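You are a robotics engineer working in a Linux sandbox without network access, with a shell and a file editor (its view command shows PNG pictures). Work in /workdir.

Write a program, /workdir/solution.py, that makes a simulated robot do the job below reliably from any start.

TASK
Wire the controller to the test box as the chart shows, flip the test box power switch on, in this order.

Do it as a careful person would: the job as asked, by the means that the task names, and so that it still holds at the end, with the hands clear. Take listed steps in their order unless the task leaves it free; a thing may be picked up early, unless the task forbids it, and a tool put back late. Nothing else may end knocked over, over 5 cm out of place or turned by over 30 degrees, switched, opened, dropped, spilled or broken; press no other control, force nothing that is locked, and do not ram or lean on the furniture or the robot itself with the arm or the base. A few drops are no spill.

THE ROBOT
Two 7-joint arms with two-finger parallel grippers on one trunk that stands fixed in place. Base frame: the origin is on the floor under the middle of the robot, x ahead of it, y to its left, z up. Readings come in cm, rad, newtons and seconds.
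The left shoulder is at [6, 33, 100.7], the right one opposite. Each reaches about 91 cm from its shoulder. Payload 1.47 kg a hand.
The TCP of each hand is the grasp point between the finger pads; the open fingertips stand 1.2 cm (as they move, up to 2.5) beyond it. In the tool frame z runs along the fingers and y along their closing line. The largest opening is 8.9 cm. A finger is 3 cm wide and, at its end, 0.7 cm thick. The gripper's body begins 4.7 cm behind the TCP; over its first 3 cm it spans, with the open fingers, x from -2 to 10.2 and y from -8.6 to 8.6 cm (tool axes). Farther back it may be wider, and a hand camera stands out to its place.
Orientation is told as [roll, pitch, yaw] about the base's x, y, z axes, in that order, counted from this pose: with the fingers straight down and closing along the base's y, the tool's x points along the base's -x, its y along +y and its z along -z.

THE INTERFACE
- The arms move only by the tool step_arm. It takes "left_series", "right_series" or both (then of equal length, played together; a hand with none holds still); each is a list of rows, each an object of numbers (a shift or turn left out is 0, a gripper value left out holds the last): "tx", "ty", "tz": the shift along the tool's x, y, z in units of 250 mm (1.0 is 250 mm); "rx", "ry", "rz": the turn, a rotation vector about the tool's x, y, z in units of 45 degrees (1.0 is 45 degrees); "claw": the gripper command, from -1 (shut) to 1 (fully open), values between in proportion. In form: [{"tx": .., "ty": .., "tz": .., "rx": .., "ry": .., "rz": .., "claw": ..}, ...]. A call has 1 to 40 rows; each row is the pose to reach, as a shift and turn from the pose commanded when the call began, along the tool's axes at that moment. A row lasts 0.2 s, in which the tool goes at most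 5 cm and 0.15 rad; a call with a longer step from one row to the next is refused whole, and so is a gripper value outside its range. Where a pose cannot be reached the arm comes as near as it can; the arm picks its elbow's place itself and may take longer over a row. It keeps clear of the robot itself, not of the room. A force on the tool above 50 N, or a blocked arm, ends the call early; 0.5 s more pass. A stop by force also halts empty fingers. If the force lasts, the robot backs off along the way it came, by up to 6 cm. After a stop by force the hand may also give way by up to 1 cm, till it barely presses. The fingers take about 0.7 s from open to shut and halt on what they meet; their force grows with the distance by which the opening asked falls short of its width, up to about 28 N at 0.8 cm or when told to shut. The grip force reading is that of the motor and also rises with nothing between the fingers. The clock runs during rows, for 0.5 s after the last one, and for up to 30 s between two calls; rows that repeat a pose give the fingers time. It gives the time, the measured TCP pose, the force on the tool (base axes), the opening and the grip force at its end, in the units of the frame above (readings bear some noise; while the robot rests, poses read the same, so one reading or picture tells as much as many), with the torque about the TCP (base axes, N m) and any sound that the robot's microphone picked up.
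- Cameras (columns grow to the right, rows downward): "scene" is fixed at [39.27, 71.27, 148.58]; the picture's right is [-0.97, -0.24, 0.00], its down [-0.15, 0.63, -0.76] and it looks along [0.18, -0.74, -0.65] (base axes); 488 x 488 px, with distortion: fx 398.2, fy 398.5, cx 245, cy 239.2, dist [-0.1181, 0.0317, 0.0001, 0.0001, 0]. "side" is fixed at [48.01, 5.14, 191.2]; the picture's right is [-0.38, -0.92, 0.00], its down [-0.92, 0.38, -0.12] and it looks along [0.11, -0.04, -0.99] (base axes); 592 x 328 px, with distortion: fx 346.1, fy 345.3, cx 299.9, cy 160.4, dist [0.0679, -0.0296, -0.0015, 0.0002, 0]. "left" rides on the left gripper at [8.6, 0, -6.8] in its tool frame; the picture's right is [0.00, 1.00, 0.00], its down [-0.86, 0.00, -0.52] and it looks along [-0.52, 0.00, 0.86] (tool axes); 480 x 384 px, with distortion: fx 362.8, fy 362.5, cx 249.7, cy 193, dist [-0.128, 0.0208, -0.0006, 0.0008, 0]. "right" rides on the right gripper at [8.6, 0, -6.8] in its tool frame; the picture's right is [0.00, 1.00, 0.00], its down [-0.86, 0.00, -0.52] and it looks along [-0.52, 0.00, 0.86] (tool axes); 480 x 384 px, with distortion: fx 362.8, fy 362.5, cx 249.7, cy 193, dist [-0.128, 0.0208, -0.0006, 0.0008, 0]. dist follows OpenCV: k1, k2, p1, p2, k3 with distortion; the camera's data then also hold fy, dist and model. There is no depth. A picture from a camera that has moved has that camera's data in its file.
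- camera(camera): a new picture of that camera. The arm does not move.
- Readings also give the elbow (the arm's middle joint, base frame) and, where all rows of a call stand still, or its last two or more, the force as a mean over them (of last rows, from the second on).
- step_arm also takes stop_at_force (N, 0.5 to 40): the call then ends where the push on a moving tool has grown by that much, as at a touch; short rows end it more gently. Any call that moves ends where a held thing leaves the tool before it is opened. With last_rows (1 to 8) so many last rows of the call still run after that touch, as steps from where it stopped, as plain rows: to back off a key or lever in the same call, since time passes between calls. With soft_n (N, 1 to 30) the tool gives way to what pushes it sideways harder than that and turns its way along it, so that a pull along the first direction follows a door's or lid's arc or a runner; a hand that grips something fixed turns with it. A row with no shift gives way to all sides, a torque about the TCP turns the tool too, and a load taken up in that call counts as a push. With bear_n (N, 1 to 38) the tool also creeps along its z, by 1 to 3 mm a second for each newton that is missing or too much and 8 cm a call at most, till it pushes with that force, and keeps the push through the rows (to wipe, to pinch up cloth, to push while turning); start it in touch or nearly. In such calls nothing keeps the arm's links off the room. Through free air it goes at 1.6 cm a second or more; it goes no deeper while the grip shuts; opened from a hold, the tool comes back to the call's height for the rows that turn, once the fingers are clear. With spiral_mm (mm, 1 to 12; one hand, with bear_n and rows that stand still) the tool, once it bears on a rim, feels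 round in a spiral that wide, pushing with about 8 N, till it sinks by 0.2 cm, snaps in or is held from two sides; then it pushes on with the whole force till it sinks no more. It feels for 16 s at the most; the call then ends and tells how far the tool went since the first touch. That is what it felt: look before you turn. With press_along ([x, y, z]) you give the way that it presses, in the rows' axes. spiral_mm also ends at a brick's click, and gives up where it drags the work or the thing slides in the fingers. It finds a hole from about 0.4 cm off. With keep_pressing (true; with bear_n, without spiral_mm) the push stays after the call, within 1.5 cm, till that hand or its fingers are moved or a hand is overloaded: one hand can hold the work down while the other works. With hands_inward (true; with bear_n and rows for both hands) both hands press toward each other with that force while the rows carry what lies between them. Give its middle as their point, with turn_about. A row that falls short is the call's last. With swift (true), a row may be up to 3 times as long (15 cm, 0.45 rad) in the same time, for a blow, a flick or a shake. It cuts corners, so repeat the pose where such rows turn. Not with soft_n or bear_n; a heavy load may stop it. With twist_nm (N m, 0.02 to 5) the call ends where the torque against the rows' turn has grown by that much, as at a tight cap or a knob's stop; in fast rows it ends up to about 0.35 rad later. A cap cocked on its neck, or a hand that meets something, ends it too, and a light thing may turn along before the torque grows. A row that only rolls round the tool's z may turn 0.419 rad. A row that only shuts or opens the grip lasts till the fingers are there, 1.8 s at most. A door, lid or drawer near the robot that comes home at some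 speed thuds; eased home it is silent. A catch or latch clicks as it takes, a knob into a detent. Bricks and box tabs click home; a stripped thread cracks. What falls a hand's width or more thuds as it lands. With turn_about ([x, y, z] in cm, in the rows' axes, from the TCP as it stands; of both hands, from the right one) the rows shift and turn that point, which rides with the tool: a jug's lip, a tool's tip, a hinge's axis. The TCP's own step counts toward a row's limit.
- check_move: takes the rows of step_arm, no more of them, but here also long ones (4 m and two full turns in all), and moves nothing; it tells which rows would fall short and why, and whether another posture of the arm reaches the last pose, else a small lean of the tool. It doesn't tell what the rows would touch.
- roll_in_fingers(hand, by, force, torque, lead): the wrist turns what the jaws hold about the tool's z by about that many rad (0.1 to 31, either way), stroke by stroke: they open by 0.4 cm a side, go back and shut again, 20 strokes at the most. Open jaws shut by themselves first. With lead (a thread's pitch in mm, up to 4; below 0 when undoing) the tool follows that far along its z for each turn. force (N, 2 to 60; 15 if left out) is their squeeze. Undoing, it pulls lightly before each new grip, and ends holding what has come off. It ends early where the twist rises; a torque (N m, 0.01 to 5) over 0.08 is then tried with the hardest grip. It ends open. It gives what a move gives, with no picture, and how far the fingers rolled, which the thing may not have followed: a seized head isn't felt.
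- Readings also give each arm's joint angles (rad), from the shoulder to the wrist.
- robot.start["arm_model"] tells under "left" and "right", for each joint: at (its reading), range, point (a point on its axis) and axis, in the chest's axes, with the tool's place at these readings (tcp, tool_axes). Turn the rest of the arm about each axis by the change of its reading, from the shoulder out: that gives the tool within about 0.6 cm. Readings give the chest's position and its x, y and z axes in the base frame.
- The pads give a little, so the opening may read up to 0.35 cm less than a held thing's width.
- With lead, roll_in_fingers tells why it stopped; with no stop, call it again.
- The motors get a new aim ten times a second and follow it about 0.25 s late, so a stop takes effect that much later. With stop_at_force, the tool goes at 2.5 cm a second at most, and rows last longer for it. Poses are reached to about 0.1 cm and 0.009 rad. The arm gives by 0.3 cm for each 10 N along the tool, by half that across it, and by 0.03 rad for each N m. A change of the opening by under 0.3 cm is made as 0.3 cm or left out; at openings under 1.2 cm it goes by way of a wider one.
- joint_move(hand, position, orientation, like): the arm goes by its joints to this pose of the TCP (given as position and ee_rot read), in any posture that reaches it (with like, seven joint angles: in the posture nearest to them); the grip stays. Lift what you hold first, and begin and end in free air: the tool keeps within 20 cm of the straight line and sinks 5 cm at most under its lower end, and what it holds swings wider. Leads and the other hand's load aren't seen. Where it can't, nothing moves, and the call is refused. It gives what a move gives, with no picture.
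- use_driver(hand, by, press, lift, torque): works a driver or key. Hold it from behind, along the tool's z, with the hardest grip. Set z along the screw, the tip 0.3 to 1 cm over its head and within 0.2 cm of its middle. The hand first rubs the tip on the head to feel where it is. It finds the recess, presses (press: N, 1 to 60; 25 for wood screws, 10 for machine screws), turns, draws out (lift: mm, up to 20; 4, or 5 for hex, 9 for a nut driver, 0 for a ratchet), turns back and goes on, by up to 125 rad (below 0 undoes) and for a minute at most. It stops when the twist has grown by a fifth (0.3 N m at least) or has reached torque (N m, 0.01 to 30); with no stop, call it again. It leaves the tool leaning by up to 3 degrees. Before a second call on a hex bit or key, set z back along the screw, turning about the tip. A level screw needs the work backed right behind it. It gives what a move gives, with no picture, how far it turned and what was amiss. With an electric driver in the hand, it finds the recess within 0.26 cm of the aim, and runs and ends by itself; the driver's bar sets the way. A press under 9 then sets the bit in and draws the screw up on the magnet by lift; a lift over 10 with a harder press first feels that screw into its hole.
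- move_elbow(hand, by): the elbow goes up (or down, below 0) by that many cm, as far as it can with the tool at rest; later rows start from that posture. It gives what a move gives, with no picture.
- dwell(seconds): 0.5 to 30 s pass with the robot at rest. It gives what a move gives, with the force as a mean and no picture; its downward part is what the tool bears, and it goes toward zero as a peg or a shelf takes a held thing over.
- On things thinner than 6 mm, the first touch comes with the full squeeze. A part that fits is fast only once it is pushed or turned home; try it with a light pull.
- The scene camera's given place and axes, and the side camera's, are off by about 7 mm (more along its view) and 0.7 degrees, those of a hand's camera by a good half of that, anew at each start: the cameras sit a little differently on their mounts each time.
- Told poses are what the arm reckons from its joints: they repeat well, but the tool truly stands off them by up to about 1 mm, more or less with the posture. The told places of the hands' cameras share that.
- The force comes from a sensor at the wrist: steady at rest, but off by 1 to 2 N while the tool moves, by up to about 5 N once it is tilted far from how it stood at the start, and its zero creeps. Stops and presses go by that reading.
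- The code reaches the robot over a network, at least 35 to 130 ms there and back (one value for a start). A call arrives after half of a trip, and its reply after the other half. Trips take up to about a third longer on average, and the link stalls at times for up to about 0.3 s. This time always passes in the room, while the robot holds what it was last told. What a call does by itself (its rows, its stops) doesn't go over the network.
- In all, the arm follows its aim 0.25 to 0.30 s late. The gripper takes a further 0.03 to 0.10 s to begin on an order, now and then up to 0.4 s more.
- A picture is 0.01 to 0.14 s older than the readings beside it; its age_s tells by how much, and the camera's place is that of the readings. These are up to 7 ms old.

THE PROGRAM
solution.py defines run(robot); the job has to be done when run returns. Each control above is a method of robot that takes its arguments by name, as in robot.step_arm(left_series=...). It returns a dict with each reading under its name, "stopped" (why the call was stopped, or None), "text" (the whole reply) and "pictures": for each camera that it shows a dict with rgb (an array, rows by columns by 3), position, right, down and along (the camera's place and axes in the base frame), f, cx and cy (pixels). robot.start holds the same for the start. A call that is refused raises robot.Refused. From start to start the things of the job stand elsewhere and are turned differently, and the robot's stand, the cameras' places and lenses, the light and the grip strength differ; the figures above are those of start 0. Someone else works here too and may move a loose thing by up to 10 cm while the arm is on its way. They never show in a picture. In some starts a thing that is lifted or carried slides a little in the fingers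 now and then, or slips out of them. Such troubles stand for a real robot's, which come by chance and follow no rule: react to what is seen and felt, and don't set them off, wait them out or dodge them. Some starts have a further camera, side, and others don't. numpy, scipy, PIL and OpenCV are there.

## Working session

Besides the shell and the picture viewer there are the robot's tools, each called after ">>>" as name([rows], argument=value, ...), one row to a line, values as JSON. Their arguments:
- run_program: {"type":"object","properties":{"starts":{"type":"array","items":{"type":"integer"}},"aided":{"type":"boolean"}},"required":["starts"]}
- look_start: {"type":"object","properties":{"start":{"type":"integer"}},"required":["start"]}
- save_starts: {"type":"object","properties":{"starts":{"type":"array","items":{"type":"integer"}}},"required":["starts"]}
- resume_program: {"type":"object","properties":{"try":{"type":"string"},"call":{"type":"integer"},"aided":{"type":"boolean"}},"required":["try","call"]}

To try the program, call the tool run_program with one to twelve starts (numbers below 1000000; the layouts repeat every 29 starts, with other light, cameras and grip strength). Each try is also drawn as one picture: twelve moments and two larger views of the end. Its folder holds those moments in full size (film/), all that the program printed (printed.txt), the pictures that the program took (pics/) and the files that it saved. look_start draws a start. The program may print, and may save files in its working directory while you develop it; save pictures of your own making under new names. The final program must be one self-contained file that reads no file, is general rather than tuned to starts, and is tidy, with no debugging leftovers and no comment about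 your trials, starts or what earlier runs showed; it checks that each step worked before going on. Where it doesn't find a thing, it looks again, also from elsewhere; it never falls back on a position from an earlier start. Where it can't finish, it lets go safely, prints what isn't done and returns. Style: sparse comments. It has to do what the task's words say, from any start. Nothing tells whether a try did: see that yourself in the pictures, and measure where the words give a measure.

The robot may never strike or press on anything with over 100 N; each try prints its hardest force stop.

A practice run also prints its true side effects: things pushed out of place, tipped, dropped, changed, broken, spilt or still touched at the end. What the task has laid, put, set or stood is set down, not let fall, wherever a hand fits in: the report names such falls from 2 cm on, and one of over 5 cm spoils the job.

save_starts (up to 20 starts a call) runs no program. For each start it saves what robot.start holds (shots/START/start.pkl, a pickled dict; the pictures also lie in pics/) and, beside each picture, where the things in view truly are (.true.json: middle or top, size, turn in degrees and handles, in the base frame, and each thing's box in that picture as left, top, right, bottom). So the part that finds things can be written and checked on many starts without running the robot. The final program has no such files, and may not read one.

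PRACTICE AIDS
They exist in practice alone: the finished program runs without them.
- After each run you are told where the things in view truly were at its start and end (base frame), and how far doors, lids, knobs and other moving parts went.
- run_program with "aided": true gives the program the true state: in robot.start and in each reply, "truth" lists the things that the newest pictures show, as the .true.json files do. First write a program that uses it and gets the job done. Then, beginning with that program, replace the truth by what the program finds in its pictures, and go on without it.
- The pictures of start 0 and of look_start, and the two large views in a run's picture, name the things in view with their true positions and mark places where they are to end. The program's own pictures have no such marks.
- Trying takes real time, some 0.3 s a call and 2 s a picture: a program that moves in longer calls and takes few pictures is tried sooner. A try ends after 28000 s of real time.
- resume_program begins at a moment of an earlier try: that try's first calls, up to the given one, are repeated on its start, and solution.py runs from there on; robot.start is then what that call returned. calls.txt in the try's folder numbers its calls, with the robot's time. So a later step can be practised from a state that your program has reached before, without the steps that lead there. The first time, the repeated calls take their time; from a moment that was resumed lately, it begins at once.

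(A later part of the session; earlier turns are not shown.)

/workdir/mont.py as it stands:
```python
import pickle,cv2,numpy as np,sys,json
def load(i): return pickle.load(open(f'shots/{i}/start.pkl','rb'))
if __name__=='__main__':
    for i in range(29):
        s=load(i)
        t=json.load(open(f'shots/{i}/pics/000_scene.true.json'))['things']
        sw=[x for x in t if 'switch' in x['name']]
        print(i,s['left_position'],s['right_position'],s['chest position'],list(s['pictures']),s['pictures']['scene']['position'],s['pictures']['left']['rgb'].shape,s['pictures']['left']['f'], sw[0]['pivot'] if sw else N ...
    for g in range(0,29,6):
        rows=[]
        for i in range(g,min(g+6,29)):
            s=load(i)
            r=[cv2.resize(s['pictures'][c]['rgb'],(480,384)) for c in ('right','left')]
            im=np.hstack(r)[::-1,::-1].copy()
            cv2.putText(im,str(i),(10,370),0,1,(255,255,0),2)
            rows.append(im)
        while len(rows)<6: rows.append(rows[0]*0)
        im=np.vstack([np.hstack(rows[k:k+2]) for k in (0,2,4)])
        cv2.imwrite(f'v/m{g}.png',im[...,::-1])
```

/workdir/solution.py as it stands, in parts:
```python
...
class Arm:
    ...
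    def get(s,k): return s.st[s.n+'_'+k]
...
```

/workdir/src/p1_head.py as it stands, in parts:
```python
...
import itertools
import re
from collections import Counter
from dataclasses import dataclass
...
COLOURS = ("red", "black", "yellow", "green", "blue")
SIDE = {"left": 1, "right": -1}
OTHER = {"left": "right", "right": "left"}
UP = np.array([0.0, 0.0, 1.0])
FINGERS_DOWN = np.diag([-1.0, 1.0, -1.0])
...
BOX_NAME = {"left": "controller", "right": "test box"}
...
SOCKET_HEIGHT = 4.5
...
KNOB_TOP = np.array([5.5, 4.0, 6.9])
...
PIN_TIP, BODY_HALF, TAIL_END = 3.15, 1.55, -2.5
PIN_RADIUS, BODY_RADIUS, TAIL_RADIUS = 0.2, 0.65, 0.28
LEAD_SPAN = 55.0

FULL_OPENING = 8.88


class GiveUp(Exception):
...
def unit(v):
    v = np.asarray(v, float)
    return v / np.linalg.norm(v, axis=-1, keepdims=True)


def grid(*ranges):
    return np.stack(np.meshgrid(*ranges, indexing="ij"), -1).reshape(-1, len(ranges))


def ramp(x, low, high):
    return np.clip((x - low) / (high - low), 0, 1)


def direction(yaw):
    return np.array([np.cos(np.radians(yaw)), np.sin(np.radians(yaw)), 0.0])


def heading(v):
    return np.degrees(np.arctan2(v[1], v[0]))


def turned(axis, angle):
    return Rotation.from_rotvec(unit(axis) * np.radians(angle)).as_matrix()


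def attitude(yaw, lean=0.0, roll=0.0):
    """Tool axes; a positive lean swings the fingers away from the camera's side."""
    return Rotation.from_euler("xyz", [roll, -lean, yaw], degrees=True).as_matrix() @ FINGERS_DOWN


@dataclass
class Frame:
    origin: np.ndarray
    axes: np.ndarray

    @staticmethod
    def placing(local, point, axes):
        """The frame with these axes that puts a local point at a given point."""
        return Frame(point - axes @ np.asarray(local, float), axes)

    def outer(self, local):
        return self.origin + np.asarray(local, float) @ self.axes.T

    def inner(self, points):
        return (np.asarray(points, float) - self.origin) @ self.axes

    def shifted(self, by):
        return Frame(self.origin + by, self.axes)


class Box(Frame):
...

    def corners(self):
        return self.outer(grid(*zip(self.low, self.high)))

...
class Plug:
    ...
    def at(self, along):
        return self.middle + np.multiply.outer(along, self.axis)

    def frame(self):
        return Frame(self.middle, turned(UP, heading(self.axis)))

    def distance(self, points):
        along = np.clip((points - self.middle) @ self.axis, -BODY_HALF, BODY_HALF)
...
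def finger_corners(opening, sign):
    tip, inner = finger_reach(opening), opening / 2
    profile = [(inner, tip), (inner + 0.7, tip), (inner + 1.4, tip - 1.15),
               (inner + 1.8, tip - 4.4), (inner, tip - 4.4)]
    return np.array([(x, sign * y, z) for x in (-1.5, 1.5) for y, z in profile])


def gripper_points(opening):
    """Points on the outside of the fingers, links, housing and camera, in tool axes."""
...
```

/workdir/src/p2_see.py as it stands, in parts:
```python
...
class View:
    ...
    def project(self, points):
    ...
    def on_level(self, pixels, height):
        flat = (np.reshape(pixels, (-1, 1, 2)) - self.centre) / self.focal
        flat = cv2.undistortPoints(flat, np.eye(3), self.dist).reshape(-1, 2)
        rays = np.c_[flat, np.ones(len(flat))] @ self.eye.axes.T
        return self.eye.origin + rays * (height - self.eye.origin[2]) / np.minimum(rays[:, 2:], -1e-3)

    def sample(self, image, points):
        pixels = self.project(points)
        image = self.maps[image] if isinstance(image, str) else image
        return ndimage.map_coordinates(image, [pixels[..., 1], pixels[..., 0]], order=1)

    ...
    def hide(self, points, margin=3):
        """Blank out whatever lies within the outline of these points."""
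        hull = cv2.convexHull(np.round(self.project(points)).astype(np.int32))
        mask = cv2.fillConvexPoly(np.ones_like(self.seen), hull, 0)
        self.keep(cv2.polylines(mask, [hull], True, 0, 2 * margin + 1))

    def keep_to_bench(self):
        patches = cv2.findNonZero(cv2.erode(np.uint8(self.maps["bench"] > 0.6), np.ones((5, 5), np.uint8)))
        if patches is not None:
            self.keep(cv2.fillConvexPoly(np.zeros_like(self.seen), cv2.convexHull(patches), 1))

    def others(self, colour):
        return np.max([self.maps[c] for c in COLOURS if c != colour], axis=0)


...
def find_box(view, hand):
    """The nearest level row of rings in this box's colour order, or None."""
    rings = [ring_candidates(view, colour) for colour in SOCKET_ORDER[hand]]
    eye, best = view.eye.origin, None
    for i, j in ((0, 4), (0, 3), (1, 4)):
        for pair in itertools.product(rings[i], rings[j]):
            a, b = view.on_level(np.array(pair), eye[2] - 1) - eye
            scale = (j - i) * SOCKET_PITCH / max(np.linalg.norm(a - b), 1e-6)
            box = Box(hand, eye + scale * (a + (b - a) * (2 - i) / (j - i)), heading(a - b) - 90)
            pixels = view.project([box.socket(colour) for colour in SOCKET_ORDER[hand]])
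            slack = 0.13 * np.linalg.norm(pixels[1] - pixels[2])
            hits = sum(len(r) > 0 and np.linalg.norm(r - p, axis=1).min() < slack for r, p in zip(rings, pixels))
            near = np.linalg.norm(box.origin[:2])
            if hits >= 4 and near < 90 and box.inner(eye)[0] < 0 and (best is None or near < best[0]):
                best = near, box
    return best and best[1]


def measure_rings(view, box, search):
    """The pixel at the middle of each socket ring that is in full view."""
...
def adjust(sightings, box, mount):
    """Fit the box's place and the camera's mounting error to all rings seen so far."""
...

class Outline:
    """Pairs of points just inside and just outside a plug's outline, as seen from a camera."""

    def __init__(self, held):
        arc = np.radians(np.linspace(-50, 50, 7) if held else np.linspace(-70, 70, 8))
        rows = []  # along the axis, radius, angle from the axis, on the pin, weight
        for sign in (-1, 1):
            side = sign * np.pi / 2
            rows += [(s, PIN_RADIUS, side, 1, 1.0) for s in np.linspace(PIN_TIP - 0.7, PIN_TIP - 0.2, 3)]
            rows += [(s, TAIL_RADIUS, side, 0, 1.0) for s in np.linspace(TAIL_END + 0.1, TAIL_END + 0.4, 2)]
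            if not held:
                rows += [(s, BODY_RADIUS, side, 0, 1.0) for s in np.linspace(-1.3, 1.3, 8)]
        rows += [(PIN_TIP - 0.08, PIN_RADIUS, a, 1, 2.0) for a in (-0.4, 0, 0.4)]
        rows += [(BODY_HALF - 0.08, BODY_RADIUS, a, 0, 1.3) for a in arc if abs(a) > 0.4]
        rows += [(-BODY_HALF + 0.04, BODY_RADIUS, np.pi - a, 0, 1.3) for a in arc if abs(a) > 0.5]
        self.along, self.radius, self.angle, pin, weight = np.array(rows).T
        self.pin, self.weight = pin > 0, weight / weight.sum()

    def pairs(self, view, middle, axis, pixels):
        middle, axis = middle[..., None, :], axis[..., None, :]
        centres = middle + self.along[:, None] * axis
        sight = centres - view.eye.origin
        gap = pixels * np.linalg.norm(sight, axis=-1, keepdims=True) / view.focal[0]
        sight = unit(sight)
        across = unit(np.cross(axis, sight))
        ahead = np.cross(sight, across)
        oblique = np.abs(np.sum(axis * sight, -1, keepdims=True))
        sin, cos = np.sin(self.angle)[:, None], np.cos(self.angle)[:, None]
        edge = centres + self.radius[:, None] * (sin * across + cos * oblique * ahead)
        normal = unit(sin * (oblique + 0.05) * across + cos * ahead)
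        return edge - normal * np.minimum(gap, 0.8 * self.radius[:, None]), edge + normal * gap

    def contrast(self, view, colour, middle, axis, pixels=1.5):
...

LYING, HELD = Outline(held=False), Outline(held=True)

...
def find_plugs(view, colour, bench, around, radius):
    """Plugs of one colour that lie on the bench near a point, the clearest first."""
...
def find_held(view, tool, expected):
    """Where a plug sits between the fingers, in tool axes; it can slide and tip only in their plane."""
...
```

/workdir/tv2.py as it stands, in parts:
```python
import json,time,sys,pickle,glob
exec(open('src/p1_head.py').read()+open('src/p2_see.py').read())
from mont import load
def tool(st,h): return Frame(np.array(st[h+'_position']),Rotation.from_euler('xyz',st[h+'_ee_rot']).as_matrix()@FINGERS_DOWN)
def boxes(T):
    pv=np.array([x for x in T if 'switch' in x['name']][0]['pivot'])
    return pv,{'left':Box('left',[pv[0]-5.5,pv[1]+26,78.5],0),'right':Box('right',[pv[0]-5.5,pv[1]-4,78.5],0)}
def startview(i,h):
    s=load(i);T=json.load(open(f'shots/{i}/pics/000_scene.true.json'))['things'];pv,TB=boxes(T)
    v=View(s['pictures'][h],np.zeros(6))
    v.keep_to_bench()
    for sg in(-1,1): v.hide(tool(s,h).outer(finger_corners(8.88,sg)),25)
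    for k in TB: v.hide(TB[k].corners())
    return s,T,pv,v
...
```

View /workdir/v/a.png

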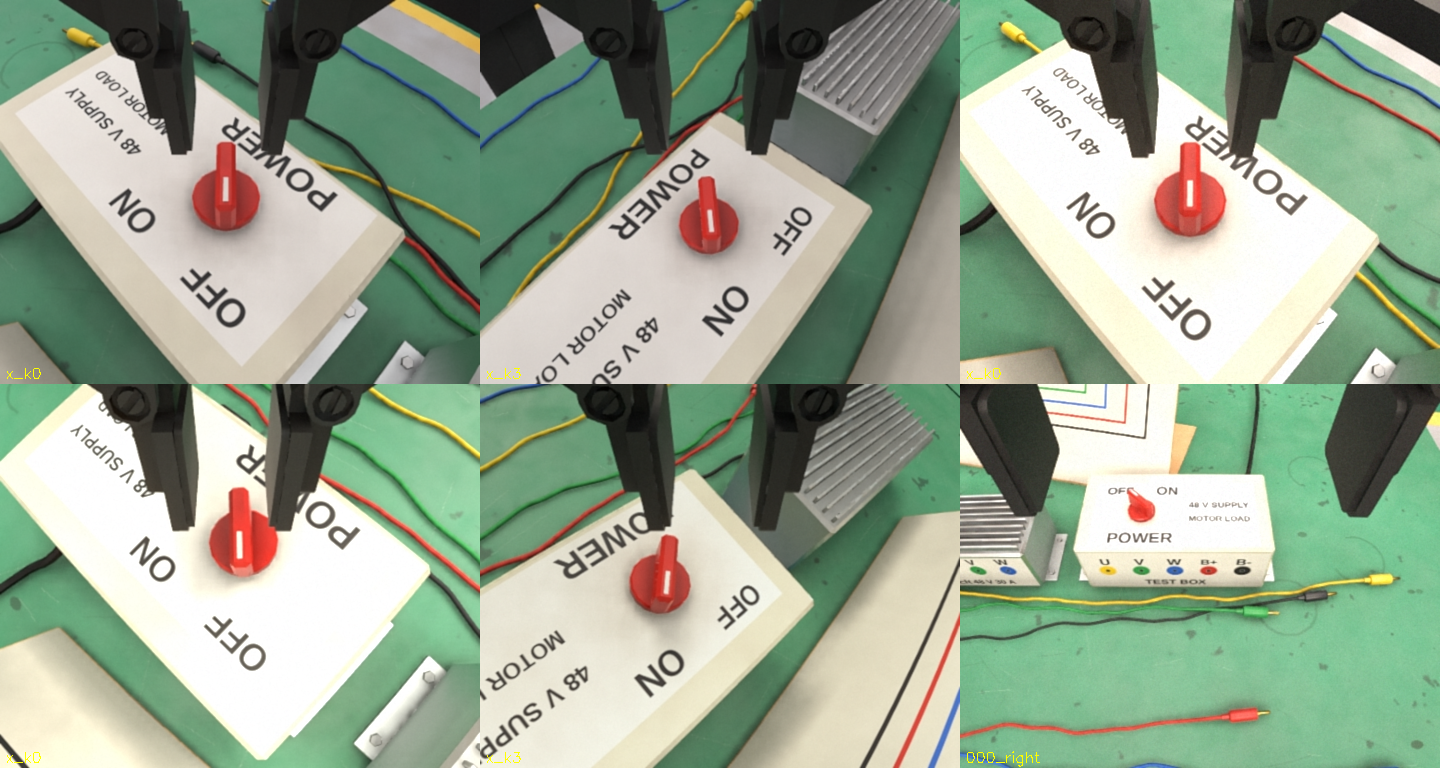

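```bash
cd /workdir && python3 - <<'EOF'
s=open('src/p1_head.py').read()
s=s.replace("import re\n","")
s=s.replace('''    @staticmethod
    def placing(local, point, axes):
        """The frame with these axes that puts a local point at a given point."""
        return Frame(point - axes @ np.asarray(local, float), axes)

''','')
s=s.replace('''    def shifted(self, by):
        return Frame(self.origin + by, self.axes)

''','''
class Pose(Frame):
    def __init__(self, origin, angles):
        super().__init__(np.array(origin, float), attitude(*angles))
        self.angles = np.array(angles, float)

    @staticmethod
    def placing(local, point, angles):
        """The pose with these angles that puts a point of the tool at a point of the room."""
        return Pose(point - attitude(*angles) @ np.asarray(local, float), angles)

    def shifted(self, by):
        return Pose(self.origin + by, self.angles)

''')
s=s.replace('''def turned(axis''','''def wrapped(angle, near=0.0):
    return near + (angle - near + 180) % 360 - 180


def turned(axis''')
s=s.replace('''@dataclass
class Frame:
    origin: np.ndarray
    axes: np.ndarray
''','''def angles_of(axes, near):
    roll, pitch, yaw = Rotation.from_matrix(axes @ FINGERS_DOWN).as_euler("xyz", degrees=True)
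    return wrapped(yaw, near), -pitch, roll


class Frame:
    def __init__(self, origin, axes):
        self.origin, self.axes = origin, axes
''')
s=s.replace('''    def corners(self):''','''    def seated(self, colour, gap=0.0):
        return Plug(colour, self.socket(colour) - (BODY_HALF + gap) * self.inward, self.inward)

    def corners(self):''')
s=s.replace('''    def frame(self):
        return Frame(self.middle, turned(UP, heading(self.axis)))

''','''    def within(self, frame):
        return Plug(self.colour, frame.inner(self.middle), self.axis @ frame.axes)

''')
s=s.replace('''FULL_OPENING = 8.88
''','''# The hand, in tool axes.
FULL_OPENING = 8.88
CAMERA = np.array([8.6, 0.0, -6.8])
CAMERA_AXIS = np.array([-0.52, 0.0, 0.86])
UPRIGHT_REACH = 69.5
''')
open('src/p1_head.py','w').write(s)

s=open('src/p2_see.py').read()
s=s.replace('''            if hits >= 4 and near < 90 and box.inner(eye)[0] < 0 and (best is None or near < best[0]):
                best = near, box
''','''            if hits >= 4 and near < 90 and box.inner(eye)[0] < 0 and (best is None or (-hits, near) < best[0]):
                best = (-hits, near), box
''').replace('"""The nearest level row','"""The best level row')
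a=s.index('class Outline');b=s.index('    def pairs')
s=s[:a]+'''class Outline:
    """Pairs of points just inside and just outside a plug's outline, as seen from a camera."""

    def __init__(self, flanks=True, front=True):
        arc = np.radians(np.linspace(-70, 70, 8) if flanks else np.linspace(-50, 50, 7))
        rows = [(-BODY_HALF + 0.04, BODY_RADIUS, np.pi - a, 0, 1.3) for a in arc if abs(a) > 0.5]
        for side in (-np.pi / 2, np.pi / 2):
            rows += [(s, TAIL_RADIUS, side, 0, 1.0) for s in (TAIL_END + 0.1, TAIL_END + 0.4)]
            if flanks:
                rows += [(s, BODY_RADIUS, side, 0, 1.0) for s in np.linspace(-1.3, 1.3 if front else 0, 8)]
            if front:
                rows += [(PIN_TIP - s, PIN_RADIUS, side, 1, 1.0) for s in (0.2, 0.45, 0.7)]
        if front:
            rows += [(PIN_TIP - 0.08, PIN_RADIUS, a, 1, 2.0) for a in (-0.4, 0, 0.4)]
            rows += [(BODY_HALF - 0.08, BODY_RADIUS, a, 0, 1.3) for a in arc if abs(a) > 0.4]
        self.along, self.radius, self.angle, pin, weight = np.array(rows).T
        self.pin, self.weight = pin > 0, weight / weight.sum()

'''+s[b:]
s=s.replace("LYING, HELD = Outline(held=False), Outline(held=True)","LYING, HELD, SEATED = Outline(), Outline(flanks=False), Outline(front=False)")
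s+='''

def find_seated(view, box, colour):
    """How clearly a plug shows in its socket, and how far it stands out of it."""
    trials = grid(np.arange(-0.3, 1.7, 0.1), [-0.15, -0.05, 0.05, 0.15], [-0.06, 0, 0.06])
    axes = unit(box.inward + trials[:, 2:] * box.axes[:, 1])
    middles = box.socket(colour) + trials[:, 1:2] * box.axes[:, 1] - (BODY_HALF + trials[:, :1]) * axes
    scores = SEATED.contrast(view, colour, middles, axes, 2.5)
    return float(scores.max()), float(trials[scores.argmax(), 0])


def find_pointer(view, box):
    """The heading of the knob's white stripe in the box's frame, or None."""
    trials = grid(np.arange(-90, 91, 2), np.arange(-0.3, 0.31, 0.06))
    along = np.array([direction(yaw) for yaw in trials[:, 0]])[:, None]
    across = np.cross(UP, along)
    stripe = KNOB_TOP + along * np.linspace(0.4, 1.3, 7)[:, None] + across * trials[:, 1, None, None]
    left, middle, right = (view.sample("red", box.outer(stripe + a * across)) for a in (-0.27, 0, 0.27))
    scores = (np.minimum(left, right) - middle).mean(-1)
    return float(trials[scores > scores.max() - 0.03, 0].mean()) if scores.max() > 0.35 else None
'''
open('src/p2_see.py','w').write(s)
EOF
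cat > src/p3_arm.py <<'EOF'


class Arm:
    def __init__(self, robot, hand):
        self.robot, self.hand, self.side = robot, hand, SIDE[hand]
        self.middle_yaw = 135 * self.side
        self.shoulder = np.array(robot.start["chest position"]) + [6, 33 * self.side, 0]
        self.mount = np.zeros(6)
        self.held = None
        self.read(robot.start)
        self.aim = self.tool

    def read(self, reply):
        roll, pitch, yaw = np.degrees(reply[f"{self.hand}_ee_rot"])
        self.tool = Pose(reply[f"{self.hand}_position"], (wrapped(yaw, self.middle_yaw), -pitch, roll))
        self.opening = reply[f"{self.hand}_opening"]
        self.heard = str(reply.get("heard", ""))

    def play(self, rows, **options):
        reply = self.robot.step_arm(**{f"{self.hand}_series": rows}, **options)
        self.read(reply)
        #> log_call(self, reply, options)
        return reply

    def row(self, pose):
        shift = self.aim.inner(pose.origin) / 25
        turn = Rotation.from_matrix(self.aim.axes.T @ pose.axes).as_rotvec(degrees=True) / 45
        return dict(zip(("tx", "ty", "tz", "rx", "ry", "rz"), map(float, (*shift, *turn))))

    def path(self, goals, step, turn=7.0):
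        poses = [self.aim]
        for goal in goals:
            start = poses[-1]
            shift, change = goal.origin - start.origin, goal.angles - start.angles
            count = int(max(np.linalg.norm(shift) / step, np.abs(change).sum() / turn)) + 1
            poses += [Pose(start.origin + shift * k / count, start.angles + change * k / count)
                      for k in range(1, count + 1)]
        return poses[1:]

    def move(self, *goals, step=3.5, turn=7.0, opening=None, **options):
        """Go through these poses; False if the hand was stopped or fell short."""
        poses = self.path(goals, step, turn)
        claw = {} if opening is None else {"claw": self.claw(opening)}
        while poses:
            count = sum(abs(pose.angles[0] - self.aim.angles[0]) < 150 for pose in poses[:39])
            part, poses = poses[:count], poses[count:]
            end = part[-1]
            reply = self.play([{**self.row(pose), **claw} for pose in part + [end]], **options)
            miss, twist = self.tool.origin - end.origin, wrapped(self.tool.angles - end.angles)
            if reply["stopped"] or np.linalg.norm(miss) > 0.5 or np.abs(twist).max() > 4:
                self.aim = self.tool
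                return False
            self.aim = Pose(end.origin + 0.3 * miss, end.angles + 0.3 * twist)
        return True

    def rise(self, height, **options):
        return self.move(self.aim.shifted(height * UP), step=1.5, **options)

    def can_reach(self, pose):
        rows = [self.row(p) for p in self.path([pose], 15, 30)]
        reply = self.robot.check_move(**{f"{self.hand}_series": rows})
        #> log("check", pose.origin, pose.angles, reply["text"][:200])
        return "fall short" not in reply["text"]

    @staticmethod
    def claw(opening):
        return float(np.clip(2 * opening / FULL_OPENING - 1, -1, 1))

    def grip(self, opening):
        self.play([{"claw": self.claw(opening)}])

    def press(self, point, way, turns, **options):
        """Bear along a direction while rocking by these turns about a point of the tool."""
        rows = [{"rx": 0.0, "ry": float(pitch / 45), "rz": float(yaw / 45)} for pitch, yaw in turns]
        self.play(rows, press_along=(way @ self.aim.axes).tolist(), turn_about=point.tolist(), **options)
        self.aim = self.tool

    def look(self):
        reply = self.robot.camera(camera=self.hand)
        self.read(reply)
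        #> log_picture(self, reply)
        return View(reply["pictures"][self.hand], self.mount)

    def look_past_fingers(self):
        view = self.look()
        for sign in (-1, 1):
            view.hide(self.tool.outer(finger_corners(self.opening, sign)), 6)
        return view

    def look_at(self, target, distance, angles):
        yaw, lean, roll = angles
        pose = Pose.placing(CAMERA + distance * CAMERA_AXIS, target, (self.side * yaw, lean, self.side * roll))
        self.move(pose, opening=FULL_OPENING)
        return self.look_past_fingers()

    def stretch(self, point):
        """How far a point lies beyond what the hand reaches upright."""
        return np.linalg.norm((point - self.shoulder)[:2]) - UPRIGHT_REACH
EOF
cat > src/p4_job.py <<'EOF'


@dataclass
class Grip:
    kind: str
    pose: Pose
    opening: float
    cost: float


# Distance, then yaw, lean and roll of the left hand; mirrored for the right.
BOX_VIEWS = [(30, (10, 15, 0)), (24, (55, 20, 0)), (22, (25, 15, -25)), (20, (5, 35, 0)),
             (22, (0, 15, 22)), (24, (0, -5, 0)), (18, (0, 10, 0))]
SEAT_VIEWS = [(24, (0, -5, 0)), (23, (40, 0, 0)), (22, (0, 0, 20)), (22, (10, 25, -10))]
# Camera before the boxes, outward of the gap between them and above the bench; yaw.
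BENCH_VIEWS = [(12, 22, 35, 90), (8, 28, 33, 5), (12, 8, 33, 90), (10, 14, 28, 10), (8, 40, 35, 90),
               (22, 26, 35, 60), (12, -8, 35, 90)]
HOVER = 7.5
CARRY_FORCE = 7
MOST_TRIES = 8


class Job:
    def __init__(self, robot):
        self.robot = robot
        self.arms = {hand: Arm(robot, hand) for hand in SIDE}
        self.boxes = {}
        self.seated = {hand: set() for hand in SIDE}
        self.tries = Counter()
        self.bench_view, self.lying = None, []
        self.switched_on = False

    def run(self):
        self.locate_boxes()
        for _ in range(4):
            while any([self.serve(arm) for arm in self.arms.values()]):
                pass
            if all([self.inspect(arm) for arm in self.arms.values()]):
                break
        else:
            raise GiveUp("the wiring could not be finished")
        self.switch_on(self.arms["right"])

    # Finding the boxes

    def locate_boxes(self):
        pictures = self.robot.start["pictures"]
        views = {hand: View(pictures[hand], np.zeros(6)) for hand in SIDE if hand in pictures}
        for arm in self.arms.values():
            self.park(arm)
        for hand, arm in self.arms.items():
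            for view in itertools.chain([views[h] for h in (hand, OTHER[hand]) if h in views], self.sweep(arm)):
                box = find_box(view, hand)
                if box and self.calibrate(arm, box):
                    break
            else:
                raise GiveUp(f"the {BOX_NAME[hand]} was not found")
            self.park(arm)

    def park(self, arm):
        height = max(arm.aim.origin[2], 104)
        arm.move(arm.aim.shifted((height - arm.aim.origin[2]) * UP),
                 Pose([40, 42 * arm.side, height], (30 * arm.side, 0, 0)))

    def sweep(self, arm):
        for lean, outward in itertools.product((10, -10), (15, 35, -5)):
            arm.move(Pose([35, outward * arm.side, 108], (5 * arm.side, lean, 0)), opening=FULL_OPENING)
            yield arm.look_past_fingers()

    def calibrate(self, arm, box):
        """Sight the box from several sides to fix both its place and the hand camera's."""
        sightings = []
        for distance, angles in BOX_VIEWS:
            view = arm.look_at(box.origin, distance, angles)
            if not sightings:
                box = find_box(view, arm.hand)
                if box is None:
                    return False
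            sightings.append((view, measure_rings(view, box, 0.9)))
            box, arm.mount = adjust(sightings, box, arm.mount)
        #> log_box(arm, box, sightings)
        if sum(len(rings) for _, rings in sightings) < 2.5 * len(sightings):
            arm.mount = np.zeros(6)
            return False
        self.boxes[arm.hand] = box
        return True

    # Finding and choosing a plug

    def outward(self, arm, point):
        gap = np.mean([box.origin for box in self.boxes.values()], axis=0)
        return arm.side * (point - gap) @ self.boxes[arm.hand].axes[:, 1]

    def go_above_bench(self, arm, before, outward, height, yaw):
        box = self.boxes[arm.hand]
        eye = box.outer([-before, arm.side * (outward - self.outward(arm, box.origin)), height - SOCKET_HEIGHT])
        arm.move(Pose.placing(CAMERA, eye, (arm.side * yaw, -20, 0)), opening=FULL_OPENING)

    def look_at_bench(self, arm):
        view = arm.look_past_fingers()
        for box in self.boxes.values():
            view.hide(box.corners())
        return view

    def lying_plugs(self, arm, view, colour, around, radius):
        seats = view.project([box.seated(colour).middle for box in self.boxes.values()])
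        return [plug for plug in find_plugs(view, colour, self.boxes[arm.hand].bench, around, radius)
                if np.linalg.norm(view.project(plug.middle) - seats, axis=1).min() > 18]

    def survey(self, arm, wanted):
        """This hand's end of each wanted lead, from the first viewpoint that shows any."""
        for number, place in enumerate(BENCH_VIEWS):
            if number == 2:
                self.park(self.arms[OTHER[arm.hand]])
            self.go_above_bench(arm, *place)
            view = self.bench_view = self.look_at_bench(arm)
            view.keep_to_bench()
            below = view.on_level(view.centre, self.boxes[arm.hand].bench)[0]
            self.lying = [plug for colour in COLOURS for plug in self.lying_plugs(arm, view, colour, below, 26)]
            ends = []
            for colour in wanted:
                mine = [p for p in self.lying if p.colour == colour
                        and (self.outward(arm, p.middle) > 0 or colour in self.seated[OTHER[arm.hand]])]
                if mine:
                    ends.append(max(mine, key=lambda p: min(p.score, 0.65) + 0.002 * self.outward(arm, p.middle)))
            #> log_plugs("survey", arm, self.lying)
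            if ends:
                return ends
        return []

    def choose(self, arm, ends):
        """The plug that is easiest to take and whose lead will least cover those still lying."""
        box = self.boxes[arm.hand]
        socket = {p.colour: self.outward(arm, box.socket(p.colour)) for p in ends}
        place = {p.colour: self.outward(arm, p.middle) for p in ends}

        def covering(order):
            return sum(2 * ramp(socket[a] + 7 - place[b], 0, 10) + 0.1 * (socket[a] > socket[b])
                       for a, b in itertools.combinations(order, 2))

        def cost(plug):
            grip = self.plan_grip(arm, plug, self.bench_view)
            rest = itertools.permutations(c for c in socket if c != plug.colour)
            return (min(covering((plug.colour, *order)) for order in rest) + 1.5 * self.tries[arm.hand, plug.colour]
                    + (0.3 * grip.cost if grip else 20) + 3 * max(0.7 - plug.score, 0))

        return min(ends, key=cost)

    # Gripping

    def clearance(self, pose, opening):
        points = pose.outer(gripper_points(opening))
        fixed = [*self.boxes.values(), *(self.boxes[h].seated(c) for h in self.boxes for c in self.seated[h])]
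        return min(thing.distance(points).min() for thing in fixed)

    def grips(self, arm, plug, view):
        """Grips across the body that serve for plugging in, and others that only serve to shift the plug."""
        box, yaw = self.boxes[arm.hand], heading(plug.axis)
        foreign = view.others(plug.colour)

        def pose(along, height, turn, lean, forward=0.0):
            point = plug.at(along) + (height - BODY_RADIUS) * UP
            return Pose.placing([-forward, 0, 2.5], point, (wrapped(yaw + turn, arm.middle_yaw), lean, 0))

        def across(kind, along, turn, lean, opening, cost):
            swept = grid(np.linspace(-1.6, 1.6, 9), np.linspace(-1.9, 1.9, 20), [2.5])
            crowding = view.sample(foreign, pose(along, 0.3, turn, 0).outer(swept)).mean()
            height = 0.48 if crowding > 0.015 else 0.3
            return Grip(kind, pose(along, height, turn, lean), opening, cost + 8 * crowding)

        lean = 6 if arm.stretch(box.socket(plug.colour) - 2.5 * box.inward) > 0 else 2
        for opening, cost in ((2.3, 0), (1.9, 0.5)):
            for along, extra in ((-0.55, 0), (-0.9, 0.4)):
                yield across("plug", along, 0, lean, opening, cost + extra)
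        for turn, lean, forward in itertools.product((-90, 90, -97, -83, 97, 83), (4, 8, 12, 16), (0, 0.5, 0.9, -0.7)):
            cost = 3 + 0.15 * abs(abs(turn) - 90) + 0.04 * lean + abs(forward) + 0.3 * (turn * arm.side > 0)
            yield Grip("pinch", pose(0, 0.85, turn, lean, forward), 4.0, cost)
        for along, turn in itertools.product((0, -2.2, 2.2, -3.4), (0, 180)):
            yield across("drag", along, turn, 0, 2.1, 4 + 0.5 * abs(along))

    def plan_grip(self, arm, plug, view):
        neighbours = [p for p in self.lying if np.linalg.norm(p.middle - plug.middle) < 9 and p.colour != plug.colour]
        options = []
        for grip in self.grips(arm, plug, view):
            points = grip.pose.outer(gripper_points(grip.opening))
            grip.cost += sum(12 * ramp(0.15 - p.distance(points).min(), 0, 0.5) for p in neighbours)
            grip.cost += 1.2 * self.tries[arm.hand, plug.colour, grip.kind]
            options.append(grip)
        for grip in sorted(options, key=lambda g: g.cost):
            yaw = arm.side * grip.pose.angles[0]
            if self.clearance(grip.pose, grip.opening) < (0.12 if grip.kind == "pinch" else 0.35) or yaw > 285:
                continue
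            if yaw > 0 or arm.can_reach(grip.pose):
                return grip
        return None

    def pick(self, arm, plug):
        """Close in on a plug, following it if it has moved, and grip it; the grip used, or None."""
        grip = self.plan_grip(arm, plug, self.bench_view)
        for _ in range(4):
            if grip is None:
                return None
            hover = grip.pose.shifted(HOVER * UP)
            if arm.aim.origin[2] < hover.origin[2] + 4:
                arm.rise(5)
            arm.move(hover.shifted(4 * UP), hover, opening=grip.opening)
            view = self.look_at_bench(arm)
            found = self.lying_plugs(arm, view, plug.colour, plug.middle, 13)
            #> log_plugs("hover " + grip.kind, arm, found)
            if not found:
                return None
            plug = found[0]
            grip = self.plan_grip(arm, plug, view)
            if (grip and np.linalg.norm((grip.pose.origin - hover.origin)[:2]) < 1.5
                    and abs(grip.pose.angles[0] - hover.angles[0]) < 20):
                break
        else:
            return None
        #> log("grip", grip.kind, grip.pose.origin, grip.pose.angles, grip.opening, round(grip.cost, 2))
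        self.tries[arm.hand, plug.colour, grip.kind] += 1
        arm.move(grip.pose.shifted(5 * UP), opening=grip.opening)
        if arm.move(grip.pose.shifted(UP), step=1, stop_at_force=5):
            if grip.kind == "pinch":
                arm.move(grip.pose.shifted(-0.4 * UP), step=0.1, stop_at_force=2)
            else:
                arm.move(grip.pose, step=0.2, stop_at_force=4)
        if arm.tool.origin[2] < grip.pose.origin[2] + (0.7 if grip.kind == "pinch" else 0.45):
            arm.grip(0)
            #> arm.look()
            low, high = {"plug": (1.1, 1.5), "pinch": (2.7, 3.6), "drag": (0.1, 1.8)}[grip.kind]
            if low < arm.opening < high:
                arm.held = plug.within(arm.tool)
                return grip
            arm.grip(grip.opening)
        arm.rise(HOVER)
        return None

    def way_out(self, arm, height):
        """Poses that lift the hand and draw it well clear of the boxes."""
        box = self.boxes[arm.hand]
        lifted = arm.aim.shifted(height * UP - 0.3 * box.inward)
        return [lifted, lifted.shifted(-max(7.5 + box.inner(lifted.origin)[0], 0) * box.inward)]

    def free_spot(self, arm, colour, near):
        box, view = self.boxes[arm.hand], self.bench_view
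        spots = box.outer(grid(np.arange(-18, -8.5), arm.side * np.arange(0, 28), [BODY_RADIUS - SOCKET_HEIGHT]))
        patch = grid(np.linspace(-2.4, 2.4, 17), np.linspace(-4, 4, 9), [-0.4]) @ box.axes.T
        cost = 25 * (1 - view.sample("bench", spots[:, None] + patch).mean(1))
        cost += 0.12 * np.linalg.norm(spots - near, axis=1) + 0.15 * np.maximum(24 - self.outward(arm, spots), 0)
        if colour in self.seated[OTHER[arm.hand]]:
            anchor = self.boxes[OTHER[arm.hand]].socket(colour)
            cost += np.maximum(np.linalg.norm(spots - anchor, axis=1) - LEAD_SPAN, 0)
        return spots[cost.argmin()]

    def set_down(self, arm):
        """Lay the held plug on a clear part of the bench, pin outward."""
        held, box = arm.held, self.boxes[arm.hand]
        here = arm.aim.outer(held.middle)
        height = max(box.bench + 2.8 - here[2], 0)
        turn = wrapped(box.yaw + 90 * arm.side - heading(arm.aim.axes @ held.axis))
        yaw = arm.side * np.clip(arm.side * (arm.aim.angles[0] + turn), 0, 270)
        goal = Pose.placing(held.middle, self.free_spot(arm, held.colour, here), (yaw, *arm.aim.angles[1:]))
        path = self.way_out(arm, height)
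        above = goal.shifted((path[-1].origin[2] - goal.origin[2]) * UP)
        #> log("set down", goal.origin, goal.angles)
        arm.move(*path, above, step=1.5, stop_at_force=CARRY_FORCE)
        arm.move(arm.aim.shifted((goal.origin[2] + 0.1 - arm.aim.origin[2]) * UP), step=0.3, stop_at_force=3)
        #> arm.look()
        self.let_go(arm)

    def let_go(self, arm):
        arm.grip(max(arm.opening + 0.9, 2.2))
        arm.held = None
        arm.move(arm.aim.shifted(HOVER * UP - 0.3 * self.boxes[arm.hand].inward), step=1.5)

    # Plugging in

    def facing_socket(self, arm, gap, above=0.0):
        """The pose with the held pin at a gap before its socket, as level as the box allows."""
        held, box = arm.held, self.boxes[arm.hand]
        tip, socket = held.at(PIN_TIP), box.socket(held.colour)
        level = np.degrees(np.arctan2(held.axis[2], -held.axis[0]))
        least = 4 if arm.stretch(socket - 2.5 * box.inward) > 0 else -10
        for lean in np.arange(max(level, least), level + 6.5):
            home = Pose.placing(tip, socket + (PIN_TIP - BODY_HALF) * box.inward, (box.yaw, lean, 0))
            if box.distance(home.outer(gripper_points(2 * BODY_RADIUS))).min() > 0.05:
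                return Pose.placing(tip, socket - gap * box.inward + above * UP, home.angles)
        return None

    def push_home(self, arm):
        box, tip = self.boxes[arm.hand], arm.held.at(PIN_TIP)
        arm.press(tip, box.inward, [(0, 0)] * 3, bear_n=32, spiral_mm=4)
        if "snap" not in arm.heard and box.inner(arm.tool.outer(tip))[0] > 0.3:
            rocking = [(0, 0), (2, 0), (4, 0), (2, 0), (0, 0), (-3, 0), (0, 0), (0, 3), (0, 0), (0, -3), (0, 0)]
            arm.press(tip, box.inward, rocking * 2, bear_n=38)
        return "snap" in arm.heard

    def plug_in(self, arm):
        box, colour = self.boxes[arm.hand], arm.held.colour
        arm.held.middle[1], arm.held.axis[1] = 0, 0
        path = self.way_out(arm, 6)
        for _ in range(3):
            waiting = self.facing_socket(arm, 5, 2)
            if waiting is None or not arm.move(*path, waiting, step=2, stop_at_force=CARRY_FORCE) or arm.opening < 1:
                return False
            seen = find_held(arm.look(), arm.tool, arm.held)
            #> log_held(arm, seen)
            if seen.score > 0.3:
                arm.held = seen
            if self.facing_socket(arm, 0) is None:
                return False
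            arm.move(self.facing_socket(arm, 2.5, 0.3), self.facing_socket(arm, 0.5), step=1, stop_at_force=6)
            #> arm.look(); log_aim(arm, box)
            if self.push_home(arm):
                return True
            #> arm.look(); log_aim(arm, box)
            arm.move(arm.aim.shifted(-3.5 * box.inward), step=0.5)
            path = []
        return False

    def serve(self, arm):
        """Deal with one more plug on this hand's side; False when there is nothing left to try."""
        hand = arm.hand
        wanted = [c for c in COLOURS if c not in self.seated[hand] and self.tries[hand, c] < MOST_TRIES]
        ends = self.survey(arm, wanted) if wanted else []
        if ends:
            plug = self.choose(arm, ends)
            #> log("== chosen", hand, plug.colour)
            grip = self.pick(arm, plug)
            if grip and grip.kind == "plug" and self.plug_in(arm):
                self.seated[hand].add(plug.colour)
                self.let_go(arm)
            elif grip:
                self.set_down(arm)
            # A plug that was merely shifted stays next in turn.
            self.tries[hand, plug.colour] += 0.25 if grip and grip.kind != "plug" else 1
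            #> log("== result", hand, plug.colour, grip and grip.kind, plug.colour in self.seated[hand])
        self.go_above_bench(arm, *BENCH_VIEWS[0])
        return bool(ends)

    def inspect(self, arm):
        """Check every socket of this hand's box by sight."""
        box = self.boxes[arm.hand]
        best = dict.fromkeys(COLOURS, (0.0, 0.0))
        for distance, angles in SEAT_VIEWS:
            view = arm.look_at(box.origin - 2 * box.inward, distance, angles)
            best = {colour: max(best[colour], find_seated(view, box, colour)) for colour in COLOURS}
            #> log("seats", arm.hand, best)
            if all(score > 0.5 and gap < 0.45 for score, gap in best.values()):
                break
        self.seated[arm.hand] = {colour for colour, (score, gap) in best.items() if score > 0.35 and gap < 0.45}
        for colour, (score, gap) in best.items():
            if score > 0.35 and gap >= 0.45:
                self.reseat(arm, box.seated(colour, gap))
        self.go_above_bench(arm, *BENCH_VIEWS[0])
        return all(score > 0.35 and gap < 0.45 for score, gap in best.values())

    def reseat(self, arm, plug):
        """Push home a plug that stands partly out of its socket."""
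        box = self.boxes[arm.hand]
        lean = 6 if arm.stretch(plug.middle) > 0 else 0
        pose = Pose.placing([0, 0, 2.1], plug.at(-0.7), (box.yaw, lean, 0))
        arm.move(pose.shifted(HOVER * UP), opening=2.3)
        if arm.move(pose, step=0.5, stop_at_force=4):
            arm.grip(0)
            arm.held = plug.within(arm.tool)
            self.push_home(arm)
        self.let_go(arm)
        self.seated[arm.hand].add(plug.colour)

    # Switching on

    def switch_on(self, arm):
        box = self.boxes[arm.hand]
        bar = box.outer(KNOB_TOP - 0.7 * UP)
        tilt = np.clip(2.3 * arm.stretch(bar), 0, 20)
        leaning = turned(np.cross(bar - arm.shoulder, UP), tilt)
        fork = 1.3 + 1.3 * np.tan(np.radians(tilt))

        def astride(pointer):
            yaw = box.yaw + pointer - 180
            return Pose.placing([0, 0, 1.8], bar, angles_of(leaning @ attitude(yaw), yaw))

        pointer = 45
        arm.move(astride(pointer).shifted(14 * UP - 8 * box.inward), opening=2.6)
        for _ in range(4):
            arm.move(astride(pointer).shifted(6 * UP))
            seen = find_pointer(arm.look(), box)
            #> log("pointer", seen, tilt)
            if seen is None:
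                pointer = -pointer
                continue
            if seen < -39:
                self.switched_on = True
                break
            pointer = seen
            arm.move(astride(pointer).shifted(3 * UP))
            if arm.move(astride(pointer), step=0.5, stop_at_force=6):
                arm.grip(fork)
                play = np.degrees((fork - 0.85) / 3)
                arm.move(*map(astride, np.linspace(pointer, -45 - play - 2, 12)[1:]), turn=4, twist_nm=0.4)
                arm.grip(2.6)
                pointer = -45
            arm.rise(6)
        arm.rise(8)
        if not self.switched_on:
            raise GiveUp("the switch did not go over")

    def withdraw(self):
        for arm in self.arms.values():
            if arm.held:
                self.set_down(arm)
            self.park(arm)

    def report(self):
        for hand in SIDE:
            for colour in COLOURS:
                if colour not in self.seated[hand]:
                    print(f"Not done: the {colour} lead is not plugged into the {BOX_NAME[hand]}.")
        if not self.switched_on:
            print("Not done: the test box is not switched on.")


def run(robot):
    job = Job(robot)
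    try:
        job.run()
    except (GiveUp, robot.Refused) as reason:
        print(f"Stopping: {reason}.")
    job.withdraw()
    job.report()
EOF
cat > src/dev.py <<'EOF'


import pickle
np.set_printoptions(precision=2, suppress=True, linewidth=200)
LOG = open("log.txt", "w")
DEV = {"n": 0, "truth": None, "pv": None, "t": 0}
def log(*a): print(*a, file=LOG, flush=True)
def log_call(arm, reply, options):
    DEV["t"] = reply["t"]
    extra = [l[:110] for l in reply["text"].split("\n") if not l.startswith(("left", "right", "chest", "t:", "stops"))]
    log("     ", arm.hand[0], reply["t"], arm.tool.origin, arm.tool.angles.round(1), reply[arm.hand + "_contact_force"], arm.opening, *extra)
def log_picture(arm, reply):
    import inspect
    DEV["n"] += 1
    names = [f.function for f in inspect.stack()[2:6] if not f.function.startswith("look")]
    p = dict(reply["pictures"][arm.hand]); p["state"] = {k: v for k, v in reply.items() if k not in ("pictures", "arm_model")}; p["mount"] = arm.mount
    pickle.dump(p, open(f"x_{DEV['n']:03d}_{arm.hand}_{names[0]}.pkl", "wb"))
    log("   pic", DEV["n"], names[0])
    DEV["truth"] = reply.get("truth")
    for t in DEV["truth"] or []:
        if "pivot" in t: DEV["pv"] = np.array(t["pivot"])
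def true_plug(colour, near):
    c = [t for t in DEV["truth"] or [] if t["name"] == colour + " plug"]
    return min(c, key=lambda t: np.linalg.norm(near - t["centre"])) if c else None
def log_box(arm, box, sightings):
    err = DEV["pv"] is not None and box.origin - (DEV["pv"] + [-5.5, 26 if arm.hand == "left" else -4, -4.5])
    res = [np.round(np.abs([v.project(box.socket(c)) - p for c, p in r.items()]).max(), 1) if r else None for v, r in sightings]
    log("BOX", arm.hand, box.origin, round(box.yaw, 2), "err", err, "mount", arm.mount[:3], np.degrees(arm.mount[3:]), [len(r) for _, r in sightings], *res)
def log_plugs(tag, arm, plugs):
    for p in plugs:
        t = true_plug(p.colour, p.middle)
        log("  PLUG", tag, arm.hand, p.colour, p.middle[:2], round(heading(p.axis)), round(p.score, 2), "err", t and p.at(0.35) - t["centre"], t and (t["yaw"], t["tilt"]))
def log_held(arm, seen):
    t = true_plug(seen.colour, arm.tool.origin)
    tip = lambda p: (p.at(PIN_TIP), round(np.degrees(np.arctan2(p.axis[2], -p.axis[0])), 1))
    log("  HELD", seen.colour, round(seen.score, 2), "was", *tip(arm.held), "seen", *tip(seen), "err", t and arm.tool.outer(seen.at(0.35)) - t["centre"],
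        "tilt", round(np.degrees(np.arcsin((arm.tool.axes @ seen.axis)[2])), 1), t and t["tilt"])
def log_aim(arm, box):
    t = true_plug(arm.held.colour, arm.tool.origin)
    log("  AIM tip", box.inner(arm.tool.outer(arm.held.at(PIN_TIP))) - box.inner(box.socket(arm.held.colour)), "true centre",
        t and DEV["pv"] is not None and t["centre"] - Box(arm.hand, DEV["pv"] + [-5.5, 26 if arm.hand == "left" else -4, -4.5], 0).socket(arm.held.colour), t and (t["yaw"], t["tilt"]))
EOF
cat > build.py <<'EOF'
import sys,re
s=''.join(open(f'src/{f}.py').read() for f in('p1_head','p2_see','p3_arm','p4_job'))
if sys.argv[1]=='dev':
    s=s.replace('#> ','')+open('src/dev.py').read()+''.join(open(f).read() for f in sys.argv[2:])
else: s=re.sub(r'(?m)^ *#> .*\n','',s)
open('solution.py','w').write(s)
EOF
python3 build.py dev && python3 -c "
import ast;ast.parse(open('solution.py').read())" && python3 - <<'EOF'
from tv2 import *
import glob
for i in range(29):
    s=load(i);T=json.load(open(f'shots/{i}/pics/000_scene.true.json'))['things'];pv,TB=boxes(T)
    for h in SIDE:
        v=View(s['pictures'][h],np.zeros(6));b=find_box(v,h)
        if b is None or np.linalg.norm(b.origin-TB[h].origin)>2: print(i,h,'box',b and (b.origin-TB[h].origin,b.yaw))
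for r,i in ((1,1),(11,11),(25,25)):
    pv,TB=boxes(json.load(open(f'shots/{i}/pics/000_scene.true.json'))['things'])
    for k in ('k0','k3'):
        p=pickle.load(open(f'runs/008_start{r}/x_{k}.pkl','rb'));print(r,k,find_pointer(View(p,np.zeros(6)),TB['right']))
for i in (4,11,26):
    pv,TB=boxes(json.load(open(f'shots/{i}/pics/000_scene.true.json'))['things'])
    for f in sorted(glob.glob(f'runs/009_start{i}/x_*end.pkl')):
        h=f.split('_')[-2];v=View(pickle.load(open(f,'rb')),np.zeros(6));print(i,h,[(c,*np.round(find_seated(v,TB[h],c),2).tolist()) for c in COLOURS])
EOF
```

```text
1 k0 44.6
1 k3 -44.0
11 k0 42.61538461538461
11 k3 -45.3
25 k0 44.0
25 k3 -44.0
4 left [('red', 0.99, 0.6), ('black', 0.88, 0.1), ('yellow', 0.99, 0.9), ('green', 0.0, -0.3), ('blue', 0.51, 1.2)]
4 right [('red', 1.0, 0.5), ('black', 0.97, 1.2), ('yellow', 0.99, 0.9), ('green', 0.0, -0.3), ('blue', 0.6, 0.1)]
11 left [('red', 0.97, -0.1), ('black', 0.26, -0.3), ('yellow', 0.75, -0.3), ('green', 0.12, 1.6), ('blue', 0.99, -0.3)]
11 right [('red', 0.99, 0.4), ('black', 1.0, 0.1), ('yellow', 0.0, -0.3), ('green', 0.0, -0.3), ('blue', 0.18, 0.3)]
26 left [('red', 0.99, 0.4), ('black', 0.71, -0.2), ('yellow', 0.97, 0.2), ('green', 0.0, -0.3), ('blue', 0.69, 0.6)]
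26 right [('red', 0.0, -0.3), ('black', 0.14, 1.6), ('yellow', -0.02, -0.2), ('green', 0.26, 1.6), ('blue', 0.0, -0.3)]
```

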